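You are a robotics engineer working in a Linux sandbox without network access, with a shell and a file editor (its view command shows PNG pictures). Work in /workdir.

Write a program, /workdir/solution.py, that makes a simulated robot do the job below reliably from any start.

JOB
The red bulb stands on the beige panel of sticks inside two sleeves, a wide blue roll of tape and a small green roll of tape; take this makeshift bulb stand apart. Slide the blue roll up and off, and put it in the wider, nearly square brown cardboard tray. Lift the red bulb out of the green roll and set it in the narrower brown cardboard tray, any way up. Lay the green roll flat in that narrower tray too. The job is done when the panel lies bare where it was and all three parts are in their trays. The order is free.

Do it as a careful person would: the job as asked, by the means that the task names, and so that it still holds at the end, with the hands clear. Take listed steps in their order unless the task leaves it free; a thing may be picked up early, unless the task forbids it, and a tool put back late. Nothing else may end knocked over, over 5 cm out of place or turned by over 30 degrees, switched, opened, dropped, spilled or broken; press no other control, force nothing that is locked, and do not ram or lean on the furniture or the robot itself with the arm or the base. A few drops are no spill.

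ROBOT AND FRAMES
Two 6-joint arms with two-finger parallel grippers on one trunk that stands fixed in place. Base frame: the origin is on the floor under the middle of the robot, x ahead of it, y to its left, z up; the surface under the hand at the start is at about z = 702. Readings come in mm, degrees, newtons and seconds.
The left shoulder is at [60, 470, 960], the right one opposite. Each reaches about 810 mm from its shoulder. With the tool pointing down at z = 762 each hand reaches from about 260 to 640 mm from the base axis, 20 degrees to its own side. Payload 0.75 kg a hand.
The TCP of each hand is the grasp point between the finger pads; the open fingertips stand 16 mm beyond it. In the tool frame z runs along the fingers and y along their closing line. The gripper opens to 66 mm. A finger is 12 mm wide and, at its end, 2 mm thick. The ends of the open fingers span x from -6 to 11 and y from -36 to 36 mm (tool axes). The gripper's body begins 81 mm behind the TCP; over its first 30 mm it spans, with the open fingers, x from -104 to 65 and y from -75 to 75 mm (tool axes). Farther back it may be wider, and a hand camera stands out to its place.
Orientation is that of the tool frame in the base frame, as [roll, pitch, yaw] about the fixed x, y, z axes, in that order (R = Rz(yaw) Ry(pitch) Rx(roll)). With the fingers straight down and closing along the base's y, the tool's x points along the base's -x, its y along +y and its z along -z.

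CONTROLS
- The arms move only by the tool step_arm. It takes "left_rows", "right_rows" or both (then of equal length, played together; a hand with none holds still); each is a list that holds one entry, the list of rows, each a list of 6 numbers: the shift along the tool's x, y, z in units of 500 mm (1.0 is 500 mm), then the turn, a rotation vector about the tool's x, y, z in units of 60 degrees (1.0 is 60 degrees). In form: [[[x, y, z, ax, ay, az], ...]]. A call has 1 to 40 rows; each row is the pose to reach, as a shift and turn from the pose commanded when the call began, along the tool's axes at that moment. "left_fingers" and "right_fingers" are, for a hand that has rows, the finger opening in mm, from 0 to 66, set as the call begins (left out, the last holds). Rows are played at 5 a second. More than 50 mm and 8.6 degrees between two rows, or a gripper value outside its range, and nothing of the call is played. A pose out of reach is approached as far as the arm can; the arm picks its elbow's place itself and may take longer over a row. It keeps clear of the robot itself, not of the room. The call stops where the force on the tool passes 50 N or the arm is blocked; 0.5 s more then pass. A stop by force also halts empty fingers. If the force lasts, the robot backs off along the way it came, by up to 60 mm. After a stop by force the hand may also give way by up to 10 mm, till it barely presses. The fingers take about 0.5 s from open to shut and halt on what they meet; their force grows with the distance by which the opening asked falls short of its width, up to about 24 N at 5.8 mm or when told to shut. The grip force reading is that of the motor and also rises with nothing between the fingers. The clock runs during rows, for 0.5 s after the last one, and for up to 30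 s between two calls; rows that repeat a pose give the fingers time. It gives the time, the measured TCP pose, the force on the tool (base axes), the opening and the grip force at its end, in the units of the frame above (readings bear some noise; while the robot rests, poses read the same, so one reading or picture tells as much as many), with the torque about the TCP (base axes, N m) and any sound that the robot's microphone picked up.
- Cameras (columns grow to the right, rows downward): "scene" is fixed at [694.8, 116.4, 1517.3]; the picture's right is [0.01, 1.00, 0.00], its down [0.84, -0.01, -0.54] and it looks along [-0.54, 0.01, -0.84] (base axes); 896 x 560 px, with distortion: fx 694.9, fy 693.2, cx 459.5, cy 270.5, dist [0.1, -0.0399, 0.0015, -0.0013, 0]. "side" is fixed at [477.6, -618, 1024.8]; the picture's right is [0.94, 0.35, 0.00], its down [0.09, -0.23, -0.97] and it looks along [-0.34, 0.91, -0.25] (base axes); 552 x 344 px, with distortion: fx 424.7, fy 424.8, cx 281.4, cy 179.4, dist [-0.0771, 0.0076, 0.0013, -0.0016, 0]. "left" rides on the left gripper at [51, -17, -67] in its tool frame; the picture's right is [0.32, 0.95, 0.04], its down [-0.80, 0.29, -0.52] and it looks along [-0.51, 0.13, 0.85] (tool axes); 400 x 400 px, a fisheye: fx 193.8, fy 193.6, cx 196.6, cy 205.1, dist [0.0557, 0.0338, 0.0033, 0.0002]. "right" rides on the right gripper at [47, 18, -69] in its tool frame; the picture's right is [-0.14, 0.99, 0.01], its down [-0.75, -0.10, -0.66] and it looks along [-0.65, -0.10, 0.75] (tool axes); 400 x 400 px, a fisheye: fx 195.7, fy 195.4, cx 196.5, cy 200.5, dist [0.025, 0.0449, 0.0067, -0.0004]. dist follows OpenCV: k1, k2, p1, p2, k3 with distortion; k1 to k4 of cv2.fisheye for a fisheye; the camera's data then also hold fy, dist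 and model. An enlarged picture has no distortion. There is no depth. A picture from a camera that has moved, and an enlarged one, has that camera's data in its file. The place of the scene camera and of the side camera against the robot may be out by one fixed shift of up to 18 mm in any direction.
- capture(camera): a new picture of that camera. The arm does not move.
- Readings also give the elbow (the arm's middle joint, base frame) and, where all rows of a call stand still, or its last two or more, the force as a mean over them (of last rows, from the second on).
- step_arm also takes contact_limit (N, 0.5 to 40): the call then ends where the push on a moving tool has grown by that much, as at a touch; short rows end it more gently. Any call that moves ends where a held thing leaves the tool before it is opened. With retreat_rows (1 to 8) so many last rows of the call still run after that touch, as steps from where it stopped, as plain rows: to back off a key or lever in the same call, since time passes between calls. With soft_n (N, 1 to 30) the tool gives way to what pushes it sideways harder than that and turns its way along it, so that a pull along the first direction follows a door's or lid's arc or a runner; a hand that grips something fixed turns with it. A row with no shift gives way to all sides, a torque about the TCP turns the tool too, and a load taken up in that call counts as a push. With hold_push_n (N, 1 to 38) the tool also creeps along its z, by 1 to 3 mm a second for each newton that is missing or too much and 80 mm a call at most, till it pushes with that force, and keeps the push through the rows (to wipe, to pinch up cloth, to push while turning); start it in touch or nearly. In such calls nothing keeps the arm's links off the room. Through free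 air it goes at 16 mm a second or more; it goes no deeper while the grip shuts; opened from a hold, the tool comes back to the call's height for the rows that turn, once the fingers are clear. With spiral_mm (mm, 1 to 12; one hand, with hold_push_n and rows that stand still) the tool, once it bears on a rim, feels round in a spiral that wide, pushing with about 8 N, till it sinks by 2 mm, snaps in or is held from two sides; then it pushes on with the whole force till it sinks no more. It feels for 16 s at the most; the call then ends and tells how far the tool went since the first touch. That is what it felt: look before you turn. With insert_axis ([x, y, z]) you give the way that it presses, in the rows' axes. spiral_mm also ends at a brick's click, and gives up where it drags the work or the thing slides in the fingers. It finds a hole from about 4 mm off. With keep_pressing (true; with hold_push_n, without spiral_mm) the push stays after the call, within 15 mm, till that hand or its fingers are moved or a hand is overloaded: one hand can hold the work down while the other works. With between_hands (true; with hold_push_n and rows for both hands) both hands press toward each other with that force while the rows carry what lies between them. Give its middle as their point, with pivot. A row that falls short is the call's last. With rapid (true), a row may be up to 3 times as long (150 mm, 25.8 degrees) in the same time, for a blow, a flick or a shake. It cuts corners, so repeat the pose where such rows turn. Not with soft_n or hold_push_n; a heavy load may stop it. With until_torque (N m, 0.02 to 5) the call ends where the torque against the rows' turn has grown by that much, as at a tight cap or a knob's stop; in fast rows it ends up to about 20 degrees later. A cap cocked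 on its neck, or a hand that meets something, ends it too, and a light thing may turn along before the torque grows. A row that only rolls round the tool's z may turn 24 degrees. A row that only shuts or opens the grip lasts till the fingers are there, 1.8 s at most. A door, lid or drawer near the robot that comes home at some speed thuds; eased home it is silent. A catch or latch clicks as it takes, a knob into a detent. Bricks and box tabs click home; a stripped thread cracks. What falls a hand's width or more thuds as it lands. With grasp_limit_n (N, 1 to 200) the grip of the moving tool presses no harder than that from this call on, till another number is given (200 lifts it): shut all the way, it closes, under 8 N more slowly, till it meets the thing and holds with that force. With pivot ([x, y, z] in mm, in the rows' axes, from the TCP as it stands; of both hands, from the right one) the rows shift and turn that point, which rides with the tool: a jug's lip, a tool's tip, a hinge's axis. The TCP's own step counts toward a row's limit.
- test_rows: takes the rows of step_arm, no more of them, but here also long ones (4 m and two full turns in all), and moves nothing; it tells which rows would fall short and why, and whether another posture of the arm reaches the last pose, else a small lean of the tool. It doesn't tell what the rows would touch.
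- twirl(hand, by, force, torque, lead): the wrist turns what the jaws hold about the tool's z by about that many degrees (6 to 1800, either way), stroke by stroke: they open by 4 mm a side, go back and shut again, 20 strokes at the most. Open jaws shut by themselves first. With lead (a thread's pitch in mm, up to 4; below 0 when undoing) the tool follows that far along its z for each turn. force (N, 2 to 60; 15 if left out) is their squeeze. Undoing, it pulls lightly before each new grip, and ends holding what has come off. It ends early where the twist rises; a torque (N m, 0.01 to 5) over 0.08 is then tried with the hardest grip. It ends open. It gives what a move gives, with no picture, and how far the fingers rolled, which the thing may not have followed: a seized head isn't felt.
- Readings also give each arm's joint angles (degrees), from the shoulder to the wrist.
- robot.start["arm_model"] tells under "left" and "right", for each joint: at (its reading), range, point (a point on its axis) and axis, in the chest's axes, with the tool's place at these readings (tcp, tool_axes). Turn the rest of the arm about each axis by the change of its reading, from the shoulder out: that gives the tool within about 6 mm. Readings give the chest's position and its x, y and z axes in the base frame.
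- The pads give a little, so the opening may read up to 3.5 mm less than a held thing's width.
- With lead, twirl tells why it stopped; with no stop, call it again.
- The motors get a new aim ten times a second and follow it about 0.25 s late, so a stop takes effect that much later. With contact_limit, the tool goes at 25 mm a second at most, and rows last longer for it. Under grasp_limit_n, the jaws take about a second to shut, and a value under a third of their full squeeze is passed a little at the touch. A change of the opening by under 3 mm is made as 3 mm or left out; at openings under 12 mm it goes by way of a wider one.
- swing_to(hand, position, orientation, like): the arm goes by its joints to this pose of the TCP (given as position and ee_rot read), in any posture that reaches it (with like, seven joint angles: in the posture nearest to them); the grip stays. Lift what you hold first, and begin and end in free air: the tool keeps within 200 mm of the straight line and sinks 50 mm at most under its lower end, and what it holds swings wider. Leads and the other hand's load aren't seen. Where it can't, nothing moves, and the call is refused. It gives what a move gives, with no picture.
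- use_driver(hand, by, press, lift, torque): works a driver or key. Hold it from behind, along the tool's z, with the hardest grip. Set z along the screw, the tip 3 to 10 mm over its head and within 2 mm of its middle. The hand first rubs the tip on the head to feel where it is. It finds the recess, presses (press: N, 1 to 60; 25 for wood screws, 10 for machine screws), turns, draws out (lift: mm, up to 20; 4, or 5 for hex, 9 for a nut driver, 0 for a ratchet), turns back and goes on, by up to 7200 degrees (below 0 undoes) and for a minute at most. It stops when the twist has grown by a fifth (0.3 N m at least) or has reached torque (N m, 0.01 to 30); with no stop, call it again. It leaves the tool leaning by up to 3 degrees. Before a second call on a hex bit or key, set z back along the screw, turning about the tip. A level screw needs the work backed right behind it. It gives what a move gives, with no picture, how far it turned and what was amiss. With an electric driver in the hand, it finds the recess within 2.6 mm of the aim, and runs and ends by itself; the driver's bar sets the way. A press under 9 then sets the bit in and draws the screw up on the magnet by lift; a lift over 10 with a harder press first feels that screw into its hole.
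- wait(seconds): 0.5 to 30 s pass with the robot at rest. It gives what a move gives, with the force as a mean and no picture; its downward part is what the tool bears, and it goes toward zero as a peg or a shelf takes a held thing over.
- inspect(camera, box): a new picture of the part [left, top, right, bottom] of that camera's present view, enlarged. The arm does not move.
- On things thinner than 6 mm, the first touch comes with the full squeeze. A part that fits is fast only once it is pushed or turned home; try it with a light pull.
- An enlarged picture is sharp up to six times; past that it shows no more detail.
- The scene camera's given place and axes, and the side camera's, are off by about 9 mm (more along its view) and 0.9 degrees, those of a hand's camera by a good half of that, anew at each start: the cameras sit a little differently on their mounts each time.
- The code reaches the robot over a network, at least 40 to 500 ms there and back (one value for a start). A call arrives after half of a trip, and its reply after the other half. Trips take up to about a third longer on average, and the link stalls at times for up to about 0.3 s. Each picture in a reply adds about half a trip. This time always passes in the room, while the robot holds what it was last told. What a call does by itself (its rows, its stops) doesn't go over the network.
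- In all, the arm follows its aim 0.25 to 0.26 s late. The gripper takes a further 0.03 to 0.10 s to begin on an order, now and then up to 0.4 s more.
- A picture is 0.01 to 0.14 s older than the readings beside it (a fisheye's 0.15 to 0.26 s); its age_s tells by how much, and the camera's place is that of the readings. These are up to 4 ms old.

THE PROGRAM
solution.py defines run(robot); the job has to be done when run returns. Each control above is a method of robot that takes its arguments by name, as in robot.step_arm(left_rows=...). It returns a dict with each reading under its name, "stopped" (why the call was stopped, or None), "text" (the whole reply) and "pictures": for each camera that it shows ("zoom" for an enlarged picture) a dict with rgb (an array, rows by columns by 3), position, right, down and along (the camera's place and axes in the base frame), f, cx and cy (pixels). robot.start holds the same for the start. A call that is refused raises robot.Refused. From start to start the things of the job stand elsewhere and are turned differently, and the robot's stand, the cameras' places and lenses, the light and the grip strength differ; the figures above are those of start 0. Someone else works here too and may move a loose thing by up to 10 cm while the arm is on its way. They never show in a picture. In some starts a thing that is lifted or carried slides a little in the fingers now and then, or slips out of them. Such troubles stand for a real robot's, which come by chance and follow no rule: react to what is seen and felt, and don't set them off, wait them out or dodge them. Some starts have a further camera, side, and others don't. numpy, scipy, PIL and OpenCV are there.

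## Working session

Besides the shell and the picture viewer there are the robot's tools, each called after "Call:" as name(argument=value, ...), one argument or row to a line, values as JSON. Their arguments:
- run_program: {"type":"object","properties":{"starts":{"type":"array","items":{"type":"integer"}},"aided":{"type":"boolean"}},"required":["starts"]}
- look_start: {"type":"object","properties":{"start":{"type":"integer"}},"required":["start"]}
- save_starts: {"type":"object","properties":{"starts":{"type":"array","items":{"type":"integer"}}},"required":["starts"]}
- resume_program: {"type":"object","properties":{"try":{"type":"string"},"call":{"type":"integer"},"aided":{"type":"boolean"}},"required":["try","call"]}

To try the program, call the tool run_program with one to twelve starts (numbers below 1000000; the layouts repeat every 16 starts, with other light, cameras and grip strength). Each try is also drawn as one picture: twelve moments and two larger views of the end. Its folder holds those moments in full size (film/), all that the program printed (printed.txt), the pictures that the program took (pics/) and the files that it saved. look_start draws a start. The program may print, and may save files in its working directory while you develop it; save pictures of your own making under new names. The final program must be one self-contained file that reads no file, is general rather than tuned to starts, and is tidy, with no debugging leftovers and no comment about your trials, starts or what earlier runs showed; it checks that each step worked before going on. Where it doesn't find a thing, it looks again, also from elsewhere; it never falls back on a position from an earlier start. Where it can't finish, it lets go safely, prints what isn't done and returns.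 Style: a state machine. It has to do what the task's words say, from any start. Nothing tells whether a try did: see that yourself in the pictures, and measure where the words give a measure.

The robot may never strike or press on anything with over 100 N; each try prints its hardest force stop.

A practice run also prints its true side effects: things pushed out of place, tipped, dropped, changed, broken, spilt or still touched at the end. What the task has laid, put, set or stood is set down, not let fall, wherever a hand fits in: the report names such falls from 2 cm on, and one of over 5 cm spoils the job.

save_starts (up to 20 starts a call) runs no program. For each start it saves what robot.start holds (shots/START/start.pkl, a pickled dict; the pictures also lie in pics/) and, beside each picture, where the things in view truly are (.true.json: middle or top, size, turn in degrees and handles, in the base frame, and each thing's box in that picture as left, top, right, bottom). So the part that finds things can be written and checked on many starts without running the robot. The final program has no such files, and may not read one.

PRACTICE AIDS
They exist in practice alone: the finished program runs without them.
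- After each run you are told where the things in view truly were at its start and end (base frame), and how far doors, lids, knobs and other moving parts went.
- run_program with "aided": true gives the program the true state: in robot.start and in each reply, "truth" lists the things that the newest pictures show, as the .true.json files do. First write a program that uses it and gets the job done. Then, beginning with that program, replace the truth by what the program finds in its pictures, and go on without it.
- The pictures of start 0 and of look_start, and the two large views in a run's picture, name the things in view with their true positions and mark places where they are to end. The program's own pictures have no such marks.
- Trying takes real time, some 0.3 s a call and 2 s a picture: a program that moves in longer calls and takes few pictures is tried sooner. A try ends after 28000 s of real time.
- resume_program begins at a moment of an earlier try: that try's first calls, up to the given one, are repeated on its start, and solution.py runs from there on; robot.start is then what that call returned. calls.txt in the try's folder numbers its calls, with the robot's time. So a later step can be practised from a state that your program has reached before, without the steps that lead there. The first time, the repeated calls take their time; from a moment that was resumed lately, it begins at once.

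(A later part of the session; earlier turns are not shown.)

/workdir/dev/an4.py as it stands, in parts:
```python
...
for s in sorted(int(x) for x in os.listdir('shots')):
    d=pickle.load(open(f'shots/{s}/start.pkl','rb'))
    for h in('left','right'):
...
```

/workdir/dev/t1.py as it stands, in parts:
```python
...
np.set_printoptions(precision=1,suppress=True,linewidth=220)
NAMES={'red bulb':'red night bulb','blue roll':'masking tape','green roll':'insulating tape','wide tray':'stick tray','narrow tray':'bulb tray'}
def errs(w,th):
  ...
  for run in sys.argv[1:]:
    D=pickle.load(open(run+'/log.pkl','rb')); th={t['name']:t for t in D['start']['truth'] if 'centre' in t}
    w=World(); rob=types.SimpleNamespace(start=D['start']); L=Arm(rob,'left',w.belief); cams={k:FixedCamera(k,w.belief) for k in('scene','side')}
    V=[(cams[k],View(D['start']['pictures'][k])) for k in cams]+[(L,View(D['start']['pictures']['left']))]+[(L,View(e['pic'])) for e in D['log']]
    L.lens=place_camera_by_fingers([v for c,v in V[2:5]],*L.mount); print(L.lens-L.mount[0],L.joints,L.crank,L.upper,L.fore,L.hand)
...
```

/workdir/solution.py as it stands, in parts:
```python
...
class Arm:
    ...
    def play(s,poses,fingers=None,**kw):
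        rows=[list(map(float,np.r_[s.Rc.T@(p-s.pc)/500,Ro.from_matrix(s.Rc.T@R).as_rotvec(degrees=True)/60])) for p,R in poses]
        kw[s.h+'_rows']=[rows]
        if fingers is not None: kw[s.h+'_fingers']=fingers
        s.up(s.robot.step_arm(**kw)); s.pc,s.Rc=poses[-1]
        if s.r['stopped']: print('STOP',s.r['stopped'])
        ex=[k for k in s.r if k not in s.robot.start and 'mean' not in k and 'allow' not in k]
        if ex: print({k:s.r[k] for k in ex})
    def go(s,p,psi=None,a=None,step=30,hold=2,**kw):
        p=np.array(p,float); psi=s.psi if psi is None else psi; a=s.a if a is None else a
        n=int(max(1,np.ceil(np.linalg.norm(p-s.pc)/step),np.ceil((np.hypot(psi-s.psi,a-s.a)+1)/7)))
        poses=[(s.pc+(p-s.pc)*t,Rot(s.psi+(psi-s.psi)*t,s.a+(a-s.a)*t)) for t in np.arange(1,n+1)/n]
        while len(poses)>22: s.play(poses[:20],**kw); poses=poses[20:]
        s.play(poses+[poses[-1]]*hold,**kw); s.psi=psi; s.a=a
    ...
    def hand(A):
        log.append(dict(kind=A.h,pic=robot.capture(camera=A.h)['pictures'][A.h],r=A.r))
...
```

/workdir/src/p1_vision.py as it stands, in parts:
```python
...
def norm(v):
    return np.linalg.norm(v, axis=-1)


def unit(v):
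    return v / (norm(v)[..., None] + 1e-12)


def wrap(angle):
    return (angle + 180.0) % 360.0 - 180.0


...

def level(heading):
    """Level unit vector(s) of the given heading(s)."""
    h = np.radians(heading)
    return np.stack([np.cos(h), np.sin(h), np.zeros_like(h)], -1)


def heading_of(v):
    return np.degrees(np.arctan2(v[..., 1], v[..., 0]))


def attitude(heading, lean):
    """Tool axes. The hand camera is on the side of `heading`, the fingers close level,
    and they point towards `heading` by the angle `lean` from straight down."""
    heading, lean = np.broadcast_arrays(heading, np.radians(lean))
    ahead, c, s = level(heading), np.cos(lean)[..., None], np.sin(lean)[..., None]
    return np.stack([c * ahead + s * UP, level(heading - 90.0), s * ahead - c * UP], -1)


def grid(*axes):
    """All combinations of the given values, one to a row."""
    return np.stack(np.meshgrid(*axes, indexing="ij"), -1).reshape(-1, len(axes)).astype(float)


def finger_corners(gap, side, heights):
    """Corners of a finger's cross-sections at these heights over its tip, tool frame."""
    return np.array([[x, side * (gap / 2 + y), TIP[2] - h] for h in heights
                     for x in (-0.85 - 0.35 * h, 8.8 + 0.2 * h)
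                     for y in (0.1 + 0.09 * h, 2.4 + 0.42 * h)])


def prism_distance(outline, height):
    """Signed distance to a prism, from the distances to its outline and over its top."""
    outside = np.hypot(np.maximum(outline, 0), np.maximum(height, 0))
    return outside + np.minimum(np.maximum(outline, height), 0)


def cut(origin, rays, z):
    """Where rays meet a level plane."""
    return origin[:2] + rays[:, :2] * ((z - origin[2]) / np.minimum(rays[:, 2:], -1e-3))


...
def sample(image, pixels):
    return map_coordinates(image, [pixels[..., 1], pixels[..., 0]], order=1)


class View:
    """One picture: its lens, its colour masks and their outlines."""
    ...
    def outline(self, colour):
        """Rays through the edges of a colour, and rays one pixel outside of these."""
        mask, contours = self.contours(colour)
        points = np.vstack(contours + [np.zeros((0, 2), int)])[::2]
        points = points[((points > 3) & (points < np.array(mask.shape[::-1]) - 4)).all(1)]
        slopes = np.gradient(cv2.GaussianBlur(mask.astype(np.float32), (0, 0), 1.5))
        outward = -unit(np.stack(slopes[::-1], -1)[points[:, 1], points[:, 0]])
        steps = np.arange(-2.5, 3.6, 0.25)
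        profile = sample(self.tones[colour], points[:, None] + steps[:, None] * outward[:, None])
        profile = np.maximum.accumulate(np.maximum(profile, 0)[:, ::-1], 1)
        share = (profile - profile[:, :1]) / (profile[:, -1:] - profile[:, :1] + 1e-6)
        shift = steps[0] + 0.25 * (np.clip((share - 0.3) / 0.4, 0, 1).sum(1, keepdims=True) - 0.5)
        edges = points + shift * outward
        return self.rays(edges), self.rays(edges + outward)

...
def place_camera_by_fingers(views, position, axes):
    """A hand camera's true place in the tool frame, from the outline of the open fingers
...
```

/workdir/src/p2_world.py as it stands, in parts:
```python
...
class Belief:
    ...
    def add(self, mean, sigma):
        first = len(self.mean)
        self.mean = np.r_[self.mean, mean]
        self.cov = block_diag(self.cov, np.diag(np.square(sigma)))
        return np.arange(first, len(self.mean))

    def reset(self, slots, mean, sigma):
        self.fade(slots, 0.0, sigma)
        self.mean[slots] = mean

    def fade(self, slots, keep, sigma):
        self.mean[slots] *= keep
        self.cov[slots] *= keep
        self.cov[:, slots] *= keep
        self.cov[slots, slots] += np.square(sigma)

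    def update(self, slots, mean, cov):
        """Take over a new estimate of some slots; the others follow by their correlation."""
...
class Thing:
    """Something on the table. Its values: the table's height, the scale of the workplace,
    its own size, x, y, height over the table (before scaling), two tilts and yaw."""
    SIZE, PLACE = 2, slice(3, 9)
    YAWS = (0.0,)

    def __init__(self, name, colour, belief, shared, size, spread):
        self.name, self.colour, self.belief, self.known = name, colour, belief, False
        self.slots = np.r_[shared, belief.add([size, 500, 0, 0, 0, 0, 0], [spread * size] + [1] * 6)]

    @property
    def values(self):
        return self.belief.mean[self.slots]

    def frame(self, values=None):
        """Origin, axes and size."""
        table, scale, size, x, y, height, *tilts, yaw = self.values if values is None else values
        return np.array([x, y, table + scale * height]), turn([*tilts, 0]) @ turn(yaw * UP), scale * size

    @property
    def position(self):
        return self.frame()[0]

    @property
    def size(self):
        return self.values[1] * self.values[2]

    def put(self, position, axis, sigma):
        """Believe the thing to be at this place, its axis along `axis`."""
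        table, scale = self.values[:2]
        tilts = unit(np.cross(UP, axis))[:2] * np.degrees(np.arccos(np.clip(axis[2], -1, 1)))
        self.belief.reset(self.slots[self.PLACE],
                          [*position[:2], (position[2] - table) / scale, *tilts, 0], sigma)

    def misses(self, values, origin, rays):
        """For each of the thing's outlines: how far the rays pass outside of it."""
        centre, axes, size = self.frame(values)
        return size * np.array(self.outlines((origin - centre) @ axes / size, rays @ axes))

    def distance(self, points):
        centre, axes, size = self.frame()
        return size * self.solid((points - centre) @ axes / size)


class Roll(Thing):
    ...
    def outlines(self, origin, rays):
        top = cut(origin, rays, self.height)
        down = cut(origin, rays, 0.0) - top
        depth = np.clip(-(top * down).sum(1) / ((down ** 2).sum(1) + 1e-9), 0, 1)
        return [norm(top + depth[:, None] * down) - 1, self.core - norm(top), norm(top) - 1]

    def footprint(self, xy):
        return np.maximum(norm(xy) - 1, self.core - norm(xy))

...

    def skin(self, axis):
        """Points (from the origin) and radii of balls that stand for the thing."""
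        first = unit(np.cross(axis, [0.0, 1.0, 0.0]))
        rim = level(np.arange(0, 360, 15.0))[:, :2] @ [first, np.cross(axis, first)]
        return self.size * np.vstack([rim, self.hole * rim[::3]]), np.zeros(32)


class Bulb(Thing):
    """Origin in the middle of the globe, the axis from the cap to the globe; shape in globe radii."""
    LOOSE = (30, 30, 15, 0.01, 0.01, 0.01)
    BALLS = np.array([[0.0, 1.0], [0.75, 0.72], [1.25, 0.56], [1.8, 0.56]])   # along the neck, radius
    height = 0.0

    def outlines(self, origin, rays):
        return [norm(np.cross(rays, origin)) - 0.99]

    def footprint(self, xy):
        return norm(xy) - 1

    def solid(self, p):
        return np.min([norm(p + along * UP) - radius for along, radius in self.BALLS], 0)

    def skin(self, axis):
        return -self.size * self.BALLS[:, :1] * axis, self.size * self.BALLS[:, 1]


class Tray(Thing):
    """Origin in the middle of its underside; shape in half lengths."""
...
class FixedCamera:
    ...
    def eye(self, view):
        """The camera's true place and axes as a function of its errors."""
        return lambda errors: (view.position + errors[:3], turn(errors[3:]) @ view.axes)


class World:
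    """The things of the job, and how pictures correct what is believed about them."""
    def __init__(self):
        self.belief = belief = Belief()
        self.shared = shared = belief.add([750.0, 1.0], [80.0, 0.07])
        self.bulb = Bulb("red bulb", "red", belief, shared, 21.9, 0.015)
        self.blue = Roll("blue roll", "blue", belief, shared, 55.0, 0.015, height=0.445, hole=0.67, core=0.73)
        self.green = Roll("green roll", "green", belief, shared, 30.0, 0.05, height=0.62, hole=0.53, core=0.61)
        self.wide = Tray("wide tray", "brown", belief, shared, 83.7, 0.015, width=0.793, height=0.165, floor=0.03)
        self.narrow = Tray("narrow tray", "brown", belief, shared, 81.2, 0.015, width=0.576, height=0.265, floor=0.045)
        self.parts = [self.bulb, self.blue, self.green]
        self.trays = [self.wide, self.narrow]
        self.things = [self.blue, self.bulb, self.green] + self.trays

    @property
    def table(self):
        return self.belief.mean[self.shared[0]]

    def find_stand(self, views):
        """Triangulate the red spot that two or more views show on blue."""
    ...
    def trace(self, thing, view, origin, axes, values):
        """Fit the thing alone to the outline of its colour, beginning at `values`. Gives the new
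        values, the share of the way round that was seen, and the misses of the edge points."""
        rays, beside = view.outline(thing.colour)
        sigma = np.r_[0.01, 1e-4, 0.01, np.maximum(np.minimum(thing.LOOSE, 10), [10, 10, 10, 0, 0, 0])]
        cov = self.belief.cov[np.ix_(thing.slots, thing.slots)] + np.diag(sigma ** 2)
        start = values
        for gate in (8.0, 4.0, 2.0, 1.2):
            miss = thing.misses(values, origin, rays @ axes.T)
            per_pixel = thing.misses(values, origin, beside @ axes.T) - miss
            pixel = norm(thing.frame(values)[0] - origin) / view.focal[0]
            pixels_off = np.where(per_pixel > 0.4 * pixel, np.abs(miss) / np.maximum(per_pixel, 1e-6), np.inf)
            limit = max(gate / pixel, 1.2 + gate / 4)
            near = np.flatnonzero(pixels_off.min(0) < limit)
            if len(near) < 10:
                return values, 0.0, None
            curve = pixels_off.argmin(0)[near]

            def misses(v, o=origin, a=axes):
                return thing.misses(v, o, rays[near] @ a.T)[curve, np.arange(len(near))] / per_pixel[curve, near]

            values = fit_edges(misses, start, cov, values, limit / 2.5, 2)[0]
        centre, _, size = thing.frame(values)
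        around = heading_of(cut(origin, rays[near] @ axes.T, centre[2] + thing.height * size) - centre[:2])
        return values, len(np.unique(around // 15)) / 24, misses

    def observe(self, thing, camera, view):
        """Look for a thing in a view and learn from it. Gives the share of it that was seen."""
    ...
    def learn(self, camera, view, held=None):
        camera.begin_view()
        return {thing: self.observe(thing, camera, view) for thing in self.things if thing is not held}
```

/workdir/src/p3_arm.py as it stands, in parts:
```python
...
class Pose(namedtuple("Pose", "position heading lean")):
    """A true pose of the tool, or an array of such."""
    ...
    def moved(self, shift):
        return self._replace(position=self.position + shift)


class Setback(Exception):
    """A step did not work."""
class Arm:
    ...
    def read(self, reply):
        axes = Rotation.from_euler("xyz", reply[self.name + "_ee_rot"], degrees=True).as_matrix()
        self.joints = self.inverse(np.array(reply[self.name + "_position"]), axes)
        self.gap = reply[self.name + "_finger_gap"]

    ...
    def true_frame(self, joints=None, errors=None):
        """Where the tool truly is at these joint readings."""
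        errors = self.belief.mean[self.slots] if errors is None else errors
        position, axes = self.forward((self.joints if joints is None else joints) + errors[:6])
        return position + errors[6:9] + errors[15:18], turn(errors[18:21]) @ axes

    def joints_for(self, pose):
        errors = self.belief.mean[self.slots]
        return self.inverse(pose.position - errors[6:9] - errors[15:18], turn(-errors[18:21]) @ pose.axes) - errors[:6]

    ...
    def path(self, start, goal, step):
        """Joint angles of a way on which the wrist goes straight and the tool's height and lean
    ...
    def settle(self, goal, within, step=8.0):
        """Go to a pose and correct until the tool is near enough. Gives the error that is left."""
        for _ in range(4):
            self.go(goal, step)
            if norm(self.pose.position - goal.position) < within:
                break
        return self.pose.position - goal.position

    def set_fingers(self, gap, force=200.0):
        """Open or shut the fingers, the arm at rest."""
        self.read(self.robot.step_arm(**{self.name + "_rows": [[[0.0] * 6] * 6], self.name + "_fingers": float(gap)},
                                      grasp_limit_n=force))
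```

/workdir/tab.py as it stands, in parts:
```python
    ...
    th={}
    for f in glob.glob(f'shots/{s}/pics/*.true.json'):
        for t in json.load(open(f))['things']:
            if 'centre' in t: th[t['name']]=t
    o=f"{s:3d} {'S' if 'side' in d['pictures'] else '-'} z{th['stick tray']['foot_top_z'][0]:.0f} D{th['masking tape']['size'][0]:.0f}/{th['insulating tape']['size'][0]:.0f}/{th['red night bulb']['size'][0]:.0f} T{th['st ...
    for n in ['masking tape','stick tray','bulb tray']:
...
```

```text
scen [1.  1.  0.7 1.  1. ]  [ 2.4  0.  38.2 -2. ] [ 2.4 -0.5 36.2 -0.9] [ 3.6 -0.  38.7 -0.9] [-0.3  9.3 37.7 -4.1] [ 8.2  7.8 38.2 -3.9] 0.3s
side [0.6 0.8 0.  1.  1. ]  [-2.6 -6.8 21.9 -0.8] [-2.2 -7.2 21.7 -0.7] [-1.3 -6.8 22.5 -0.1] [-3.6 -1.8 21.5 -2.3] [-0.  -3.3 21.8 -2.1] 0.1s
left [0.9 1.  0.  1.  1. ]  [-5.5 -4.9 18.1 -0.9] [-5.1 -6.  17.9 -0.7] [-4.2 -5.7 18.8 -0.2] [-6.5 -0.5 18.  -2.8] [-1.3 -2.  18.2 -2.7] 0.2s
left [1.  1.  0.5 0.6 1. ]  [-8.1  0.3 10.2 -0. ] [-7.8 -0.3 10.9 -0.4] [-7.5  0.  10.5  0.4] [-8.3  1.4  9.9 -1.8] [-5.9  0.8 10.2 -1.5] 0.2s
left [0.9 1.  0.5 0.5 0. ]  [-5.9  1.7  4.   0.3] [-5.9  1.8  4.9 -0.3] [-5.6  2.2  3.9  0.4] [-6.4  1.8  3.7 -1.5] [-5.   1.9  3.9 -1.1] 0.2s
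left [0.9 1.  0.5 0.4 0. ]  [-7.5  1.7  5.2  0. ] [-7.3  1.6  5.6 -0.5] [-7.4  2.2  4.8  0.5] [-7.1  3.7  4.8 -2.1] [-6.6  3.   5.  -1.5] 0.2s
left [0.9 1.  0.5 0.4 0.5]  [-6.6  1.9  4.1 -0. ] [-7.   1.9  4.5 -0.5] [-6.5  2.3  3.6  0.4] [-7.1  3.7  3.8 -2.2] [-6.1  3.1  4.2 -1.6] 0.2s
left [1.  1.  0.6 0.6 1. ]  [-6.5  1.6  4.2 -0. ] [-6.6  1.1  4.5 -0.4] [-6.9  1.5  3.9  0.3] [-7.5  3.9  4.  -2.2] [-5.7  2.8  4.2 -1.7] 0.2s
left [1.  1.  0.6 1.  0.8]  [-5.6  0.1  3.2  0.2] [-5.8 -0.3  3.7 -0.3] [-5.6 -0.4  2.8  0.6] [-5.8  1.3  3.1 -1.7] [-5.6  0.7  3.4 -1.4] 0.2s
left [0.8 1.  0.6 0.8 0.6]  [-5.3 -0.3  3.1  0.3] [-5.8 -0.5  3.6 -0.2] [-5.7 -0.3  2.6  0.6] [-5.8  0.8  3.1 -1.5] [-5.6  0.9  3.5 -1.4] 0.2s
[ 0.8 -0.1  0.5 -2.7  0.9  0.3  0.7  1.   3.9 -1.   0.1 -0.5 -0.3  0.   0.   0.   0.7  0.1 -0.2 -0.5 -0.9]
[-6.2  1.   5.1] [-50.9  11.9  83.3  -0.   85.6 -50.8] 11.220571924041057 305.88470050004133 300.059344130457 199.71935309328438
True  [-8.1 10.4  2.8  1. ] [-4.1  4.4  3.8  0.4] [-4.1  4.4  2.8  0.5] [unknown] [unknown]
scen [0.9 1.  0.7 1.  1. ]  [-13.1  -2.7  12.2  -0.1] [-12.9  -2.8  11.5  -0.5] [-13.7  -5.3  12.2  -0.7] [-7.8  1.8 12.4 -1.6] [-5.2 -0.8 11.9 -1.5] 0.3s
side [0.8 0.9 0.  1.  1. ]  [-7.  -5.3 13.4 -0.2] [-7.7 -6.5 13.8 -0.7] [-7.9 -8.3 13.8 -0.8] [-4.  -1.2 14.3 -2.1] [-1.3 -2.5 13.8 -2. ] 0.1s
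left [1.  1.  0.  0.5 0.7]  [-4.7 -7.5 15.2 -0.6] [-4.5 -8.7 15.4 -0.9] [ -5.1 -10.5  15.6  -1. ] [-1.8 -2.4 16.1 -2.9] [ 2.5 -3.2 15.7 -2.6] 0.2s
left [1.  1.  0.  0.9 0.4]  [-5.5 -5.3  8.3  0.1] [-5.7 -6.2  9.1 -0.6] [-6.1 -8.4  8.7 -0.6] [-2.5 -2.7  9.  -2.1] [ 0.4 -4.2  8.8 -1.8] 0.2s
left [1.  1.  0.  0.8 0. ]  [-5.5 -4.4  4.   0.6] [-6.2 -5.2  5.2 -0.4] [-6.4 -7.4  4.3 -0.4] [-2.4 -3.2  4.5 -1.5] [-0.9 -5.2  4.4 -1.2] 0.1s
left [1.  1.  0.  0.8 0. ]  [-2.5 -1.   6.2  0.3] [-3.3 -1.5  7.3 -0.5] [-3.  -2.3  6.3  0.1] [-0.6  0.9  6.8 -2. ] [ 1.5  0.2  6.6 -1.5] 0.1s
left [1.  1.  0.  0.4 0. ]  [-1.4 -0.6  4.6  0.3] [-2.2 -1.1  5.6 -0.5] [-2.  -1.9  4.7  0.1] [ 0.   1.3  5.1 -2.1] [ 2.3  0.7  5.  -1.5] 0.1s
left [1.  1.  0.5 0.  0.4]  [-1.2 -1.   4.3  0.3] [-1.6 -2.1  5.2 -0.4] [-1.9 -1.7  4.5 -0.1] [ 0.3  1.2  4.9 -2.1] [ 2.7  0.5  4.8 -1.6] 0.2s
left [0.9 1.  0.6 1.  1. ]  [ 0.1 -0.7  3.5  0.4] [-0.3 -1.8  4.5 -0.4] [-0.1 -2.2  3.1  0.1] [ 1.7  0.9  4.  -1.8] [ 3.7 -0.1  3.9 -1.5] 0.2s
left [0.7 1.  0.6 0.8 0.5]  [ 1.2 -0.3  2.9  0.4] [ 0.9 -1.4  3.9 -0.4] [ 0.5 -1.3  1.9  0.3] [ 2.9  0.9  3.4 -1.5] [ 4.1  0.5  3.1 -1.4] 0.2s
[ 1.2 -0.2 -0.  -2.7 -0.2  1.9 -3.3 -1.2  2.2 -0.8 -0.  -0.2  0.1 -0.6  0.1  0.1 -0.3  0.5  0.  -0.1  0. ]
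[-5.4 14.3  4.9] [-53.8  26.3  58.5   0.   96.1 -53.7] 11.223525030497665 305.887005281362 299.98249948955356 199.8216454741578
True  [-12.    2.2   3.5   0.5] [-8.   2.2  4.   0.4] [-12.    2.2   3.5   0.5] [unknown] [unknown]
scen [1.  1.  0.6 1.  1. ]  [-8.3 -1.7 38.3 -1.6] [-8.3 -1.8 36.6 -0.7] [-6.8 -2.6 38.3 -0.9] [-11.8   4.7  36.6  -2.7] [-6.3  4.4 38.1 -2.7] 0.2s
side [0.9 1.  0.3 1.  1. ]  [-7.4  7.1 18.6 -0.7] [-7.5  6.5 17.9 -0.5] [-7.1  6.8 18.2  0.1] [-9.3 10.  17.5 -1.8] [-6.7 10.  18.7 -1.7] 0.1s
left [1.  1.  0.6 0.5 1. ]  [-5.4  3.4 19.7 -1.2] [-4.5  3.5 19.  -0.8] [-4.9  3.2 19.4  0.1] [-6.7  9.  18.7 -3.1] [-1.1  8.1 20.3 -2.8] 0.2s
left [1.  1.  0.5 0.8 1. ]  [-3.1  4.  11.  -0.4] [-2.7  3.4 10.9 -0.5] [-2.6  3.6 10.7  0.4] [-4.5  6.3 10.  -2.3] [-1.4  6.5 11.5 -1.9] 0.2s
left [1.  1.  0.5 0.7 0. ]  [-2.4  2.6  5.1  0. ] [-2.3  2.1  5.4 -0.3] [-2.   2.5  4.7  0.5] [-3.2  3.4  4.1 -1.7] [-1.9  4.2  5.4 -1.3] 0.2s
left [0.9 1.  0.5 0.7 0. ]  [-1.9  2.9  5.3  0. ] [-2.1  2.5  5.5 -0.2] [-1.9  2.9  4.5  0.5] [-2.8  3.9  4.3 -1.9] [-1.4  5.   5.6 -1.3] 0.2s
left [0.9 1.  0.5 0.4 0. ]  [-1.7  1.9  3.5  0.1] [-1.6  1.4  3.8 -0.2] [-1.   1.9  2.5  0.4] [-2.   2.6  2.4 -2. ] [-1.1  3.6  3.8 -1.2] 0.2s
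left [1.  1.  0.5 0.  0.8]  [-0.2  1.7  3.6  0.1] [-0.4  0.9  3.8 -0.2] [-0.1  1.6  2.6  0.3] [-0.9  2.2  2.7 -2. ] [-0.1  3.2  4.  -1.2] 0.2s
left [1.  1.  0.6 1.  0.6]  [1.4 0.1 2.  0.1] [ 0.9 -0.5  2.4 -0.2] [ 1.2 -0.1  1.1  0.4] [ 0.3  1.1  1.3 -1.7] [ 1.1  2.3  2.6 -1. ] 0.2s
left [1.  1.  0.6 0.5 1. ]  [-0.4  0.1  1.3  0.2] [-0.3 -0.6  1.7 -0.2] [0.7 0.1 0.6 0.4] [-0.4  1.2  0.6 -1.6] [-0.   2.   2.1 -1. ] 0.2s
[-0.1  0.3 -0.2 -1.  -1.5  0.4 -3.5  2.9  3.6 -0.8 -0.3  0.   0.2 -0.1  0.  -0.2  0.5 -0.4 -0.   0.   0.2]
```

```bash
cd /workdir; cat > dev/t2.py <<'E'
import sys; sys.path.insert(0,'dev')
from t1 import *
np.set_printoptions(precision=3)
items=[]
for s in sorted(int(x) for x in os.listdir('shots'))[:40]:
    d=pickle.load(open(f'shots/{s}/start.pkl','rb')); th={}
    for f in glob.glob(f'shots/{s}/pics/*.true.json'):
        th.update({t['name']:t for t in json.load(open(f))['things'] if 'centre' in t})
    if all(n in th for n in NAMES.values()): items+=[(p,th) for p in d['pictures'].values()]
for run in glob.glob('runs/005*'):
    D=pickle.load(open(run+'/log.pkl','rb')); th={t['name']:t for t in D['start']['truth'] if 'centre' in t}; items+=[(e['pic'],th) for e in D['log']]
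th=items[0][1]
for k in(1,2,4):
    p=json.load(open(f'runs/002_start0/pics/00{k}_zoom.json')); p['rgb']=cv2.imread(f'runs/002_start0/pics/00{k}_zoom.png')[...,::-1]; items.append((p,th))
keys=['bH','bcore','gS','gH','gcore','rS','rZ','wS','wW','wH','wIn','nS','nW','nH','nIn','pblue','pred','pgreen','pbrown','pbin','pgin']
G0=np.array([.445,.73,1,.62,.61,1,0,1,.793,.165,0,1,.576,.265,0,0,0,0,0,0,0])
def outl(self,origin,rays):
    top, foot = cut(origin, rays, self.height), cut(origin, rays, 0.0); t=np.linspace(0,1,13)[:,None]
    return [(self.footprint(top + t[...,None] * (foot - top))+t*self.inset).min(0)]
Tray.outlines=outl; Tray.inset=0
H=np.diag(1/np.r_[[.1]*6,3,[.1]*8,[1]*6]**2); b=np.zeros(len(G0))
for pic,th in items:
    w=World(); v=View(pic); z=th['bulb tray']['foot_top_z'][0]; sc=th['masking tape']['size'][0]/110
    w.belief.reset(w.shared,[z,sc],[.01,1e-4]); cam=FixedCamera('c',w.belief); w.belief.reset(cam.slots,np.zeros(6),[10]*3+[3]*3)
    for t in w.things:
        T=th[NAMES[t.name]]; c=np.array(T['centre']); s=T['size'][0]/2; c[2]+= T['size'][2]/2-s if t is w.bulb else -T['size'][2]/2
        w.belief.reset(t.slots[2:],[s/sc,c[0],c[1],(c[2]-z)/sc,0,0,T['yaw']],[.3,.4,.4,.4,.3,.3,.4]); t.known=True
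    V={t:t.values.copy() for t in w.things}; seen=w.learn(cam,v); e=w.belief.mean[cam.slots]; o,A=cam.eye(v)(e); M={}
    for t in w.things:
        if seen[t]>.3 and norm(t.values[3:5]-V[t][3:5])<3:
            m=w.trace(t,v,o,A,t.values)[2]
            if m: M[t]=m,dict(zip(m.__code__.co_freevars,[c.cell_contents for c in m.__closure__]))['curve']
    if len(M)<2: continue
    def r(x):
        g=dict(zip(keys,x)); o,A=cam.eye(v)(x[21:27]); w.blue.height,w.blue.core,w.green.height,w.green.core=g['bH'],g['bcore'],g['gH'],g['gcore']
        w.wide.half[1],w.wide.height,w.wide.inset,w.narrow.half[1],w.narrow.height,w.narrow.inset=[g[k] for k in('wW','wH','wIn','nW','nH','nIn')]; out=[]
        for i,(t,k) in enumerate(zip(w.things,[1,g['rS'],g['gS'],g['wS'],g['nS']])):
            if t not in M: continue
            val=V[t].copy(); val[2]*=k; val[3:6]+=x[27+3*i:30+3*i]; val[5]+=g['rZ']*(t is w.bulb); m,cv=M[t]
            q=m(val,o,A)-np.where(cv==1,g['pbin'] if t is w.blue else g['pgin'],g['p'+t.colour]); out.append(q*min(1,30/len(q))**.5/.5)
        return np.r_[np.concatenate(out),x[21:27]/([10]*3+[3 if v.fisheye else .6]*3),x[27:]/.4]
    x=np.r_[G0,e,np.zeros(15)]; r0=r(x); J=np.array([(r(x+1e-4*k)-r0)/1e-4 for k in np.eye(len(x))]).T
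    Q=J[:,:21]-J[:,21:]@(np.linalg.pinv(J[:,21:])@J[:,:21]); H+=Q.T@Q; b-=Q.T@r0
G=G0+np.linalg.solve(H,b); sd=np.sqrt(np.diag(np.linalg.inv(H)))
print(', '.join('%s %.3f(%.3f)'%a for a in zip(keys,G,sd)))
E
time python3 dev/t2.py
```

```text
bH 0.423(0.001), bcore 0.739(0.001), gS 0.993(0.001), gH 0.601(0.004), gcore 0.661(0.002), rS 0.999(0.001), rZ 0.502(0.075), wS 1.002(0.001), wW 0.792(0.000), wH 0.157(0.001), wIn 0.011(0.001), nS 1.005(0.001), nW 0.578(0.000), nH 0.261(0.001), nIn 0.012(0.001), pblue -0.246(0.015), pred -0.405(0.019), pgreen -0.079(0.035), pbrown -0.441(0.024), pbin -0.533(0.028), pgin -0.428(0.049)
real	0m43.782s
user	0m51.833s
sys	0m0.619s
```

```bash
cd /workdir; python3 - <<'E'
import re
def sub(f,a,b):
    s=open(f).read(); assert s.count(a)==1,(a,s.count(a)); open(f,'w').write(s.replace(a,b))
sub('src/p1_vision.py',"edges = points + shift * outward\n","edges = points + (shift + 0.38) * outward      # blur eats into a colour by a third of a pixel\n")
f='src/p2_world.py'
sub(f,"- 0.99]","- 1]")
sub(f,"height=0.445, hole=0.67, core=0.73","height=0.44, hole=0.67, core=0.74")
sub(f,"height=0.62, hole=0.53, core=0.61","height=0.615, hole=0.53, core=0.66")
sub(f,"down = cut(origin, rays, 0.0) - top","down = cut(origin, rays, self.BEVEL) - top")
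sub(f,"cut(origin, rays, self.height), cut(origin, rays, 0.0)","cut(origin, rays, self.height), cut(origin, rays, self.BEVEL)")
sub(f,"    YAWS = (0.0,)\n","    YAWS = (0.0,)\n    BEVEL = 0.014\n")
sub(f,"height=0.165","height=0.16"); sub(f,"width=0.576, height=0.265","width=0.578, height=0.263")
E
cat > dev/ed.py <<'E'
def sub(f,a,b):
    import glob; f=glob.glob('/workdir/src/p%d*.py'%f)[0]
    s=open(f).read(); assert s.count(a)==1,(a,s.count(a)); open(f,'w').write(s.replace(a,b))
def between(f,a,z,b):
    import glob; f=glob.glob('/workdir/src/p%d*.py'%f)[0]
    s=open(f).read(); assert s.count(a)==1,(a,s.count(a)); i=s.index(a); j=s.index(z,i) if z else len(s); open(f,'w').write(s[:i]+b+s[j:])
E
python3 dev/t1.py runs/005_start0 runs/005_start1 runs/005_start8 | awk 'NR%13==3||NR%13==5||NR%13==6||NR%13==7||NR%13==12'
```

```text
scen [1.  1.  0.7 1.  1. ]  [-0.7  0.2 22.1 -1.2] [-0.6 -0.2 21.2 -0.4] [-0.3  0.3 22.6 -0.5] [-2.7  5.7 21.5 -2. ] [ 2.8  4.8 22.  -1.9] 0.3s
left [0.9 1.  0.  1.  1. ]  [-4.8 -5.2 11.6 -0.8] [-4.6 -5.4 11.4 -0.3] [-4.3 -5.3 12.3 -0.2] [-5.4 -1.7 11.6 -1.4] [-2.1 -3.  11.4 -1.3] 0.2s
left [1.  1.  0.5 0.6 1. ]  [-5.2 -2.2  7.9 -0.3] [-5.3 -2.3  8.2 -0.1] [-5.1 -1.9  8.4  0.2] [-5.6 -0.5  7.9 -1. ] [-3.7 -1.2  7.7 -0.7] 0.2s
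left [0.9 1.  0.5 0.5 0. ]  [-3.9 -1.2  3.7 -0.1] [-4.2 -1.   4.1 -0.1] [-4.1 -1.   4.   0.2] [-4.6 -0.3  3.6 -0.7] [-3.4 -0.7  3.4 -0.4] 0.2s
left [0.8 1.  0.6 0.8 0.6]  [-4.2 -1.   3.3 -0. ] [-4.2 -1.4  3.3 -0.1] [-4.4 -1.1  3.5  0.5] [-4.3 -0.3  3.3 -0.7] [-4.1 -0.4  3.2 -0.7] 0.2s
scen [0.9 1.  0.7 1.  1. ]  [-14.5  -0.1   9.9  -0.1] [-14.5  -0.6   9.6  -0.3] [-14.9  -1.4   9.9  -0.5] [-9.9  3.3 10.1 -0.8] [-7.2  0.8  9.6 -0.8] 0.3s
left [1.  1.  0.  0.5 0.7]  [-4.8 -5.4  9.5 -0.4] [-5.1 -6.5  9.8 -0.4] [-5.2 -6.7  9.5 -0.7] [-3.3 -1.9 10.1 -1.5] [-0.  -2.   9.4 -1.3] 0.2s
left [1.  1.  0.  0.9 0.4]  [-6.8 -4.8  4.3 -0. ] [-7.  -5.3  5.  -0.2] [-7.1 -5.8  4.3 -0.4] [-4.9 -2.8  4.7 -0.9] [-2.9 -2.9  4.1 -0.7] 0.2s
left [1.  1.  0.5 0.8 0. ]  [-5.6 -4.4  5.7 -0.2] [-6.3 -4.8  6.2 -0.4] [-5.5 -4.7  5.7 -0.5] [-3.8 -1.5  6.1 -1.3] [-1.2 -1.1  5.3 -1.1] 0.2s
left [0.7 1.  0.5 0.8 0.5]  [ 0.2 -1.6  3.6  0.1] [-0.1 -2.7  3.9 -0.3] [-0.  -2.4  3.5  0.1] [ 1.  -0.9  4.  -0.8] [ 1.8 -0.   3.  -0.9] 0.2s
scen [1.  1.  0.5 1.  1. ]  [-7.9  0.8 27.4 -1.1] [-7.8  0.5 26.5 -0.3] [-7.1  0.4 27.4 -0.6] [-10.7   4.7  25.6  -1.1] [-7.   4.9 27.1 -1.2] 0.2s
left [1.  1.  0.6 0.6 1. ]  [-4.9  2.  13.4 -1. ] [-4.7  2.  12.8 -0.3] [-5.1  1.8 13.2  0.1] [-6.1  5.3 11.9 -1.2] [-3.   4.8 13.4 -1.2] 0.2s
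left [1.  1.  0.5 0.8 1. ]  [-2.   1.9  8.2 -0.6] [-2.1  1.7  7.9 -0.1] [-2.   1.9  8.   0.4] [-3.2  3.5  6.8 -0.8] [-1.6  3.8  8.1 -0.8] 0.2s
left [1.  1.  0.5 0.7 0. ]  [-1.5  1.1  4.6 -0.3] [-1.7  0.9  4.4 -0. ] [-1.5  0.8  4.3  0.4] [-2.1  1.7  3.1 -0.5] [-1.6  2.3  4.3 -0.4] 0.2s
left [1.  1.  0.6 0.5 1. ]  [ 0.6  0.6  2.1 -0.2] [ 0.3 -0.2  1.9 -0.1] [0.8 0.3 1.7 0.4] [ 0.7  0.6  0.7 -0.3] [ 0.2  1.7  1.9 -0.1] 0.2s
```

```bash
cd /workdir; python3 - <<'E'
import sys; sys.path.insert(0,'dev')
from ed import *
sub(2,'''how far the rays pass outside of it."""
        centre, axes, size = self.frame(values)
        return size * np.array(self.outlines((origin - centre) @ axes / size, rays @ axes))''','''the angles at which the rays pass outside of it."""
        centre, axes, size = self.frame(values)
        origin = (origin - centre) @ axes / size
        return np.array(self.outlines(origin, rays @ axes)) / norm(origin)''')
sub(2,"per_pixel > 0.4 * pixel, np.abs(miss) / np.maximum(per_pixel, 1e-6)","per_pixel > 0.4 / view.focal[0], np.abs(miss) / np.maximum(per_pixel, 1e-9)")
sub(2,'''    @property
    def size(self):''','''    @property
    def axis(self):
        return self.frame()[1][:, 2]

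    @property
    def size(self):''')
between(2,"    def skin(self, axis):\n        \"\"\"Points","class Bulb",'''    @property
    def wall(self):
        return (1 - self.hole) * self.size

    def balls(self, axis):
        """Places (from the origin) and radii of balls that stand for the thing in checks for room."""
        first = unit(np.cross(axis, [0.0, 1.0, 0.0]))
        rim = level(np.arange(0, 360, 15.0))[:, :2] @ [first, np.cross(axis, first)]
        return self.size * np.vstack([rim, self.hole * rim[::3]]), np.zeros(32)


''')
sub(2,"def skin(self, axis):","def balls(self, axis):")
open('src/p2_world.py','a').write('''
    def observe_held(self, part, arm, view):
        """Correct the believed pose of a part in the hand. Gives the share of it that was seen."""
        origin, axes = arm.eye(view)(self.belief.mean[arm.slots])
        tries = [self.trace(part, view, origin, axes, part.values + np.r_[0, 0, 0, 0, 0, -sunk, 0, 0, 0])
                 for sunk in (0, 8)]
        values, share, _ = max(tries, key=lambda found: found[1])
        if share >= 0.4:
            self.belief.mean[part.slots[part.PLACE]] = values[part.PLACE]
            if part is self.bulb:
                self.orient_bulb(view, origin, axes)
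        return share

    def orient_bulb(self, view, origin, axes):
        """Find the bulb's axis from where its pale neck covers the red globe."""
        bulb = self.bulb
        centre, radius = bulb.position, bulb.size
        across = np.linalg.svd([centre - origin])[2][1:]
        disc = grid(*[np.linspace(-0.95, 0.95, 25)] * 2)
        rays = unit(centre + radius * disc[norm(disc) < 0.94] @ across - origin)
        pixels = view.pixels(rays @ axes)
        red = sample(view.masks["red"].astype(np.float32), pixels) > 0.5
        pale = ~red & (sample(view.grey, pixels) > 0.3)

        def depth(middles, size):
            along = (middles - origin) @ rays.T
            chord = size ** 2 - norm(middles - origin)[..., None] ** 2 + along ** 2
            return np.where(chord > 0, along - np.sqrt(np.abs(chord)), np.inf)

        ways = grid(np.arange(0, 360, 6), np.arange(-30, 91, 6))
        ways = np.vstack([bulb.axis, attitude(*ways.T)[..., 0]])
        neck = np.min([depth(centre - radius * along * ways, radius * size) for along, size in bulb.BALLS[1:]], 0)
        covered = neck < depth(centre, radius)
        wrong = (covered & red).sum(1) + (~covered & pale).sum(1) + 0.3 * (~covered & ~red).sum(1)
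        axis = ways[(wrong + 12 * norm(ways - bulb.axis)).argmin()]
        self.belief.mean[bulb.slots[6:8]] = tilts_towards(axis)
''')
sub(2,'''        return {thing: self.observe(thing, camera, view) for thing in self.things if thing is not held}
''','''        seen = {thing: self.observe(thing, camera, view) for thing in self.things if thing is not held}
        origin, axes = camera.eye(view)(self.belief.mean[camera.slots])
        if seen.get(self.bulb, 0) > 0.55 and norm(self.bulb.position - origin) < 300:
            self.orient_bulb(view, origin, axes)
        if sum(share > 0 for share in seen.values()) >= 2:
            self.map_table(view, origin, axes)
        return seen

    def map_table(self, view, origin, axes):
        """Count the cells that show the plain white surface on which the things stand."""
        cells = self.cells + self.table * UP
        pixels = view.pixels((cells - origin) @ axes)
        grey = sample(view.grey, pixels).astype(np.float32)
        uneven = cv2.morphologyEx(grey, cv2.MORPH_GRADIENT, np.ones((3, 3)))
        plain = (sample(view.masks["white"].astype(np.float32), pixels) > 0.5) & (uneven < 0.07)
        count, labels = cv2.connectedComponents(cv2.morphologyEx(plain.astype(np.uint8), cv2.MORPH_OPEN, np.ones((3, 3))))
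        near = norm(cells - self.blue.position) < 110
        if count > 1:
            self.bare += labels == 1 + np.bincount(labels[near], minlength=count)[1:].argmax()

    def bare_spots(self, radius):
        """Places where a thing of this radius can be set on the table."""
        room = 5 * cv2.distanceTransform(np.pad(self.bare >= 2, 1).astype(np.uint8), cv2.DIST_L2, 5)[1:-1, 1:-1]
        return self.cells[::3, ::3][room[::3, ::3] > radius] + self.table * UP
''')
sub(2,'''[self.blue, self.bulb, self.green] + self.trays
''','''[self.blue, self.bulb, self.green] + self.trays
        self.cells = grid(np.arange(150, 750, 5), np.arange(-400, 400, 5), [0]).reshape(120, 160, 3)
        self.bare = np.zeros(self.cells.shape[:2], int)
''')
between(2,"        tilts = unit(np.cross(UP","\n    def misses",'''        place = [*position[:2], (position[2] - table) / scale, *tilts_towards(axis), 0]
        self.belief.reset(self.slots[self.PLACE], place, sigma)
''')
sub(1,"def level(heading):",'''def tilts_towards(axis):
    """The level turn that takes the upright to this axis."""
    return unit(np.cross(UP, axis))[:2] * np.degrees(np.arccos(np.clip(axis[2], -1, 1)))


def level(heading):''')
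E
cat > src/p4_plan.py <<'E'


# ------------------------------------------------------------------ planning

# How a part sits in the tool frame: its origin, its axis, and the point that is to meet the floor.
Grip = namedtuple("Grip", "part origin axis foot")
# How a part is to be taken; `side` is the side of the tool's y on which a roll's middle lies.
Route = namedtuple("Route", "cost arm heading lean side")
# Places to set a part down (on the floor there), each with a cost of its own.
Spots = namedtuple("Spots", "points costs")

BODY = np.vstack([grid((-24, 28), (-76, -38, 0, 38, 76), (-73, -100)), grid((-106, -65), (-24, 24), (-95, -125))])
RELAY_COST = 3.5
LYING = 77.0                              # the bulb's axis from the upright when it lies


def finger_points(gap):
    corners = np.vstack([finger_corners(gap, side, (0, 3, 6, 9, 12, 15, 19, 24, 30, 40, 52, 66)) for side in (-1, 1)])
    return np.vstack([corners, corners.reshape(-1, 2, 2, 3).mean(1).reshape(-1, 3)])


def in_room(position, axes, points):
    """Points of the tool frame in the base frame, for one pose or many."""
    return position[..., None, :] + points @ np.swapaxes(axes, -1, -2)


def shortfall(room, wanted, least):
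    """A cost that is 0 with the room wanted, 2 at the least room, and endless below it."""
    return np.where(room < least, np.inf, 2 * (np.maximum(wanted - room, 0) / (wanted - least)) ** 2)


class Planner:
    """Chooses arms, grips, places and ways, by reach and by the room around the hand."""

    def __init__(self, world, arms):
        self.world, self.arms = world, arms

    def other(self, arm):
        return self.arms[arm is self.arms[0]]

    def tray_for(self, part):
        return self.world.wide if part is self.world.blue else self.world.narrow

    def width(self, part):
        return 2 * part.size if part is self.world.bulb else part.wall

    def opening(self, part):
        """The opening with which the fingers go down around a part."""
        return OPEN if part is self.world.bulb else part.wall + 10

    def room(self, points, without=()):
        return np.min([t.distance(points) for t in self.world.things if t.known and t not in without]
                      + [np.full(points.shape[:-1], 99.0)], 0)

    def body_room(self, arm, position, axes, without=()):
        """Room around the gripper's body and cameras, also towards the table and the robot's beam."""
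        lens = arm.mount[0] if arm.lens is None else arm.lens
        points = in_room(position, axes, np.vstack([BODY, lens + grid((-6, 14), (-10, 10), (-3, -20))]))
        beam = prism_distance(points[..., 0] - arm.shoulder[0] - 115, points[..., 2] - arm.shoulder[2] + 120)
        return np.minimum(self.room(points, without), np.minimum(beam, points[..., 2] - self.world.table - 5)).min(-1)

    def posture_cost(self, arm, poses):
        spare = np.min([arm.spare(arm.joints_for(poses.moved(lift * UP))) for lift in (-4, 60)], 0)
        return 0.6 * shortfall(spare, 16, 1.5)

    def lean_cost(self, part, lean):
        easy = {self.world.bulb: 60, self.world.blue: 26, self.world.green: 21}[part]
        return np.abs(lean / easy) ** 3 + np.maximum(-lean - 5, 0) / 50

    def reach_cost(self, arm, part, points):
        """Roughly what it costs an arm to work at these places."""
        leans = np.arange(0, 41, 5.0)
        positions = np.repeat(points + 25 * UP, len(leans), 0)
        poses = Pose(positions, heading_of(arm.shoulder - positions), -np.tile(leans, len(points)))
        return (self.posture_cost(arm, poses).reshape(-1, len(leans)) + self.lean_cost(part, leans)).min(1)

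    def grasp_pose(self, part, heading, lean, side, depth=None, inward=0.0):
        """The tool's pose(s) for a grasp: the bulb by its globe, a roll by its wall, the fingers
        reaching `depth` below its top and standing `inward` of the wall's middle."""
        axes = attitude(heading, lean)
        if part is self.world.bulb:
            return Pose(part.position - axes @ (TIP - [0.7, 0, 10]), heading, lean)
        depth = self.full_depth(part) if depth is None else depth
        to_wall = -side * axes[..., 1] * (part.size - part.wall / 2 - np.asarray(inward))[..., None]
        wall_top = part.position + part.height * part.size * part.axis + to_wall - (to_wall @ part.axis)[..., None] * UP
        pad = axes @ (TIP - [0.4, 0, 5])
        lowest = (finger_corners(0, 1, [0]) @ attitude(0, lean)[2]).min()
        return Pose(wall_top - pad * [1, 1, 0] - (np.asarray(depth) + lowest)[..., None] * UP, heading, lean)

    @staticmethod
    def full_depth(roll):
        return 0.76 * roll.height * roll.size

    def exact_grasp(self, part, route):
        """The grasp that goes deepest while the fingers keep clear of everything."""
        if part is self.world.bulb:
            return self.grasp_pose(part, *route[2:])
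        depths, inwards = grid(np.linspace(10, self.full_depth(part), 9), np.arange(-4, 4.1, 0.25)).T
        poses = self.grasp_pose(part, *route[2:], depths, inwards)
        room = self.room(in_room(poses.position, poses.axes, finger_points(self.opening(part)))).min(-1)
        best = (depths + 5 * np.minimum(room, 1.2) + np.minimum(room, 4) - 0.1 * np.abs(inwards)).argmax()
        return poses._replace(position=poses.position[best])

    def nested(self):
        return norm((self.world.green.position - self.world.blue.position)[:2]) < 25

    def slot(self, heading, side):
        """The gap between the rolls where the blue one is to be gripped, and the gap wanted there."""
        blue, green = self.world.blue, self.world.green
        half = blue.hole * blue.size - green.size
        return half + side * level(heading - 90.0) @ (green.position - blue.position), min(2 * half - 1.5, 11.0)

    def grip(self, part, position, axes):
        """How the part, where it is believed to be, sits in a tool with this pose."""
        origin, axis = (part.position - position) @ axes, part.axis @ axes
        if part is self.world.bulb:
            return Grip(part, origin, axis, origin)
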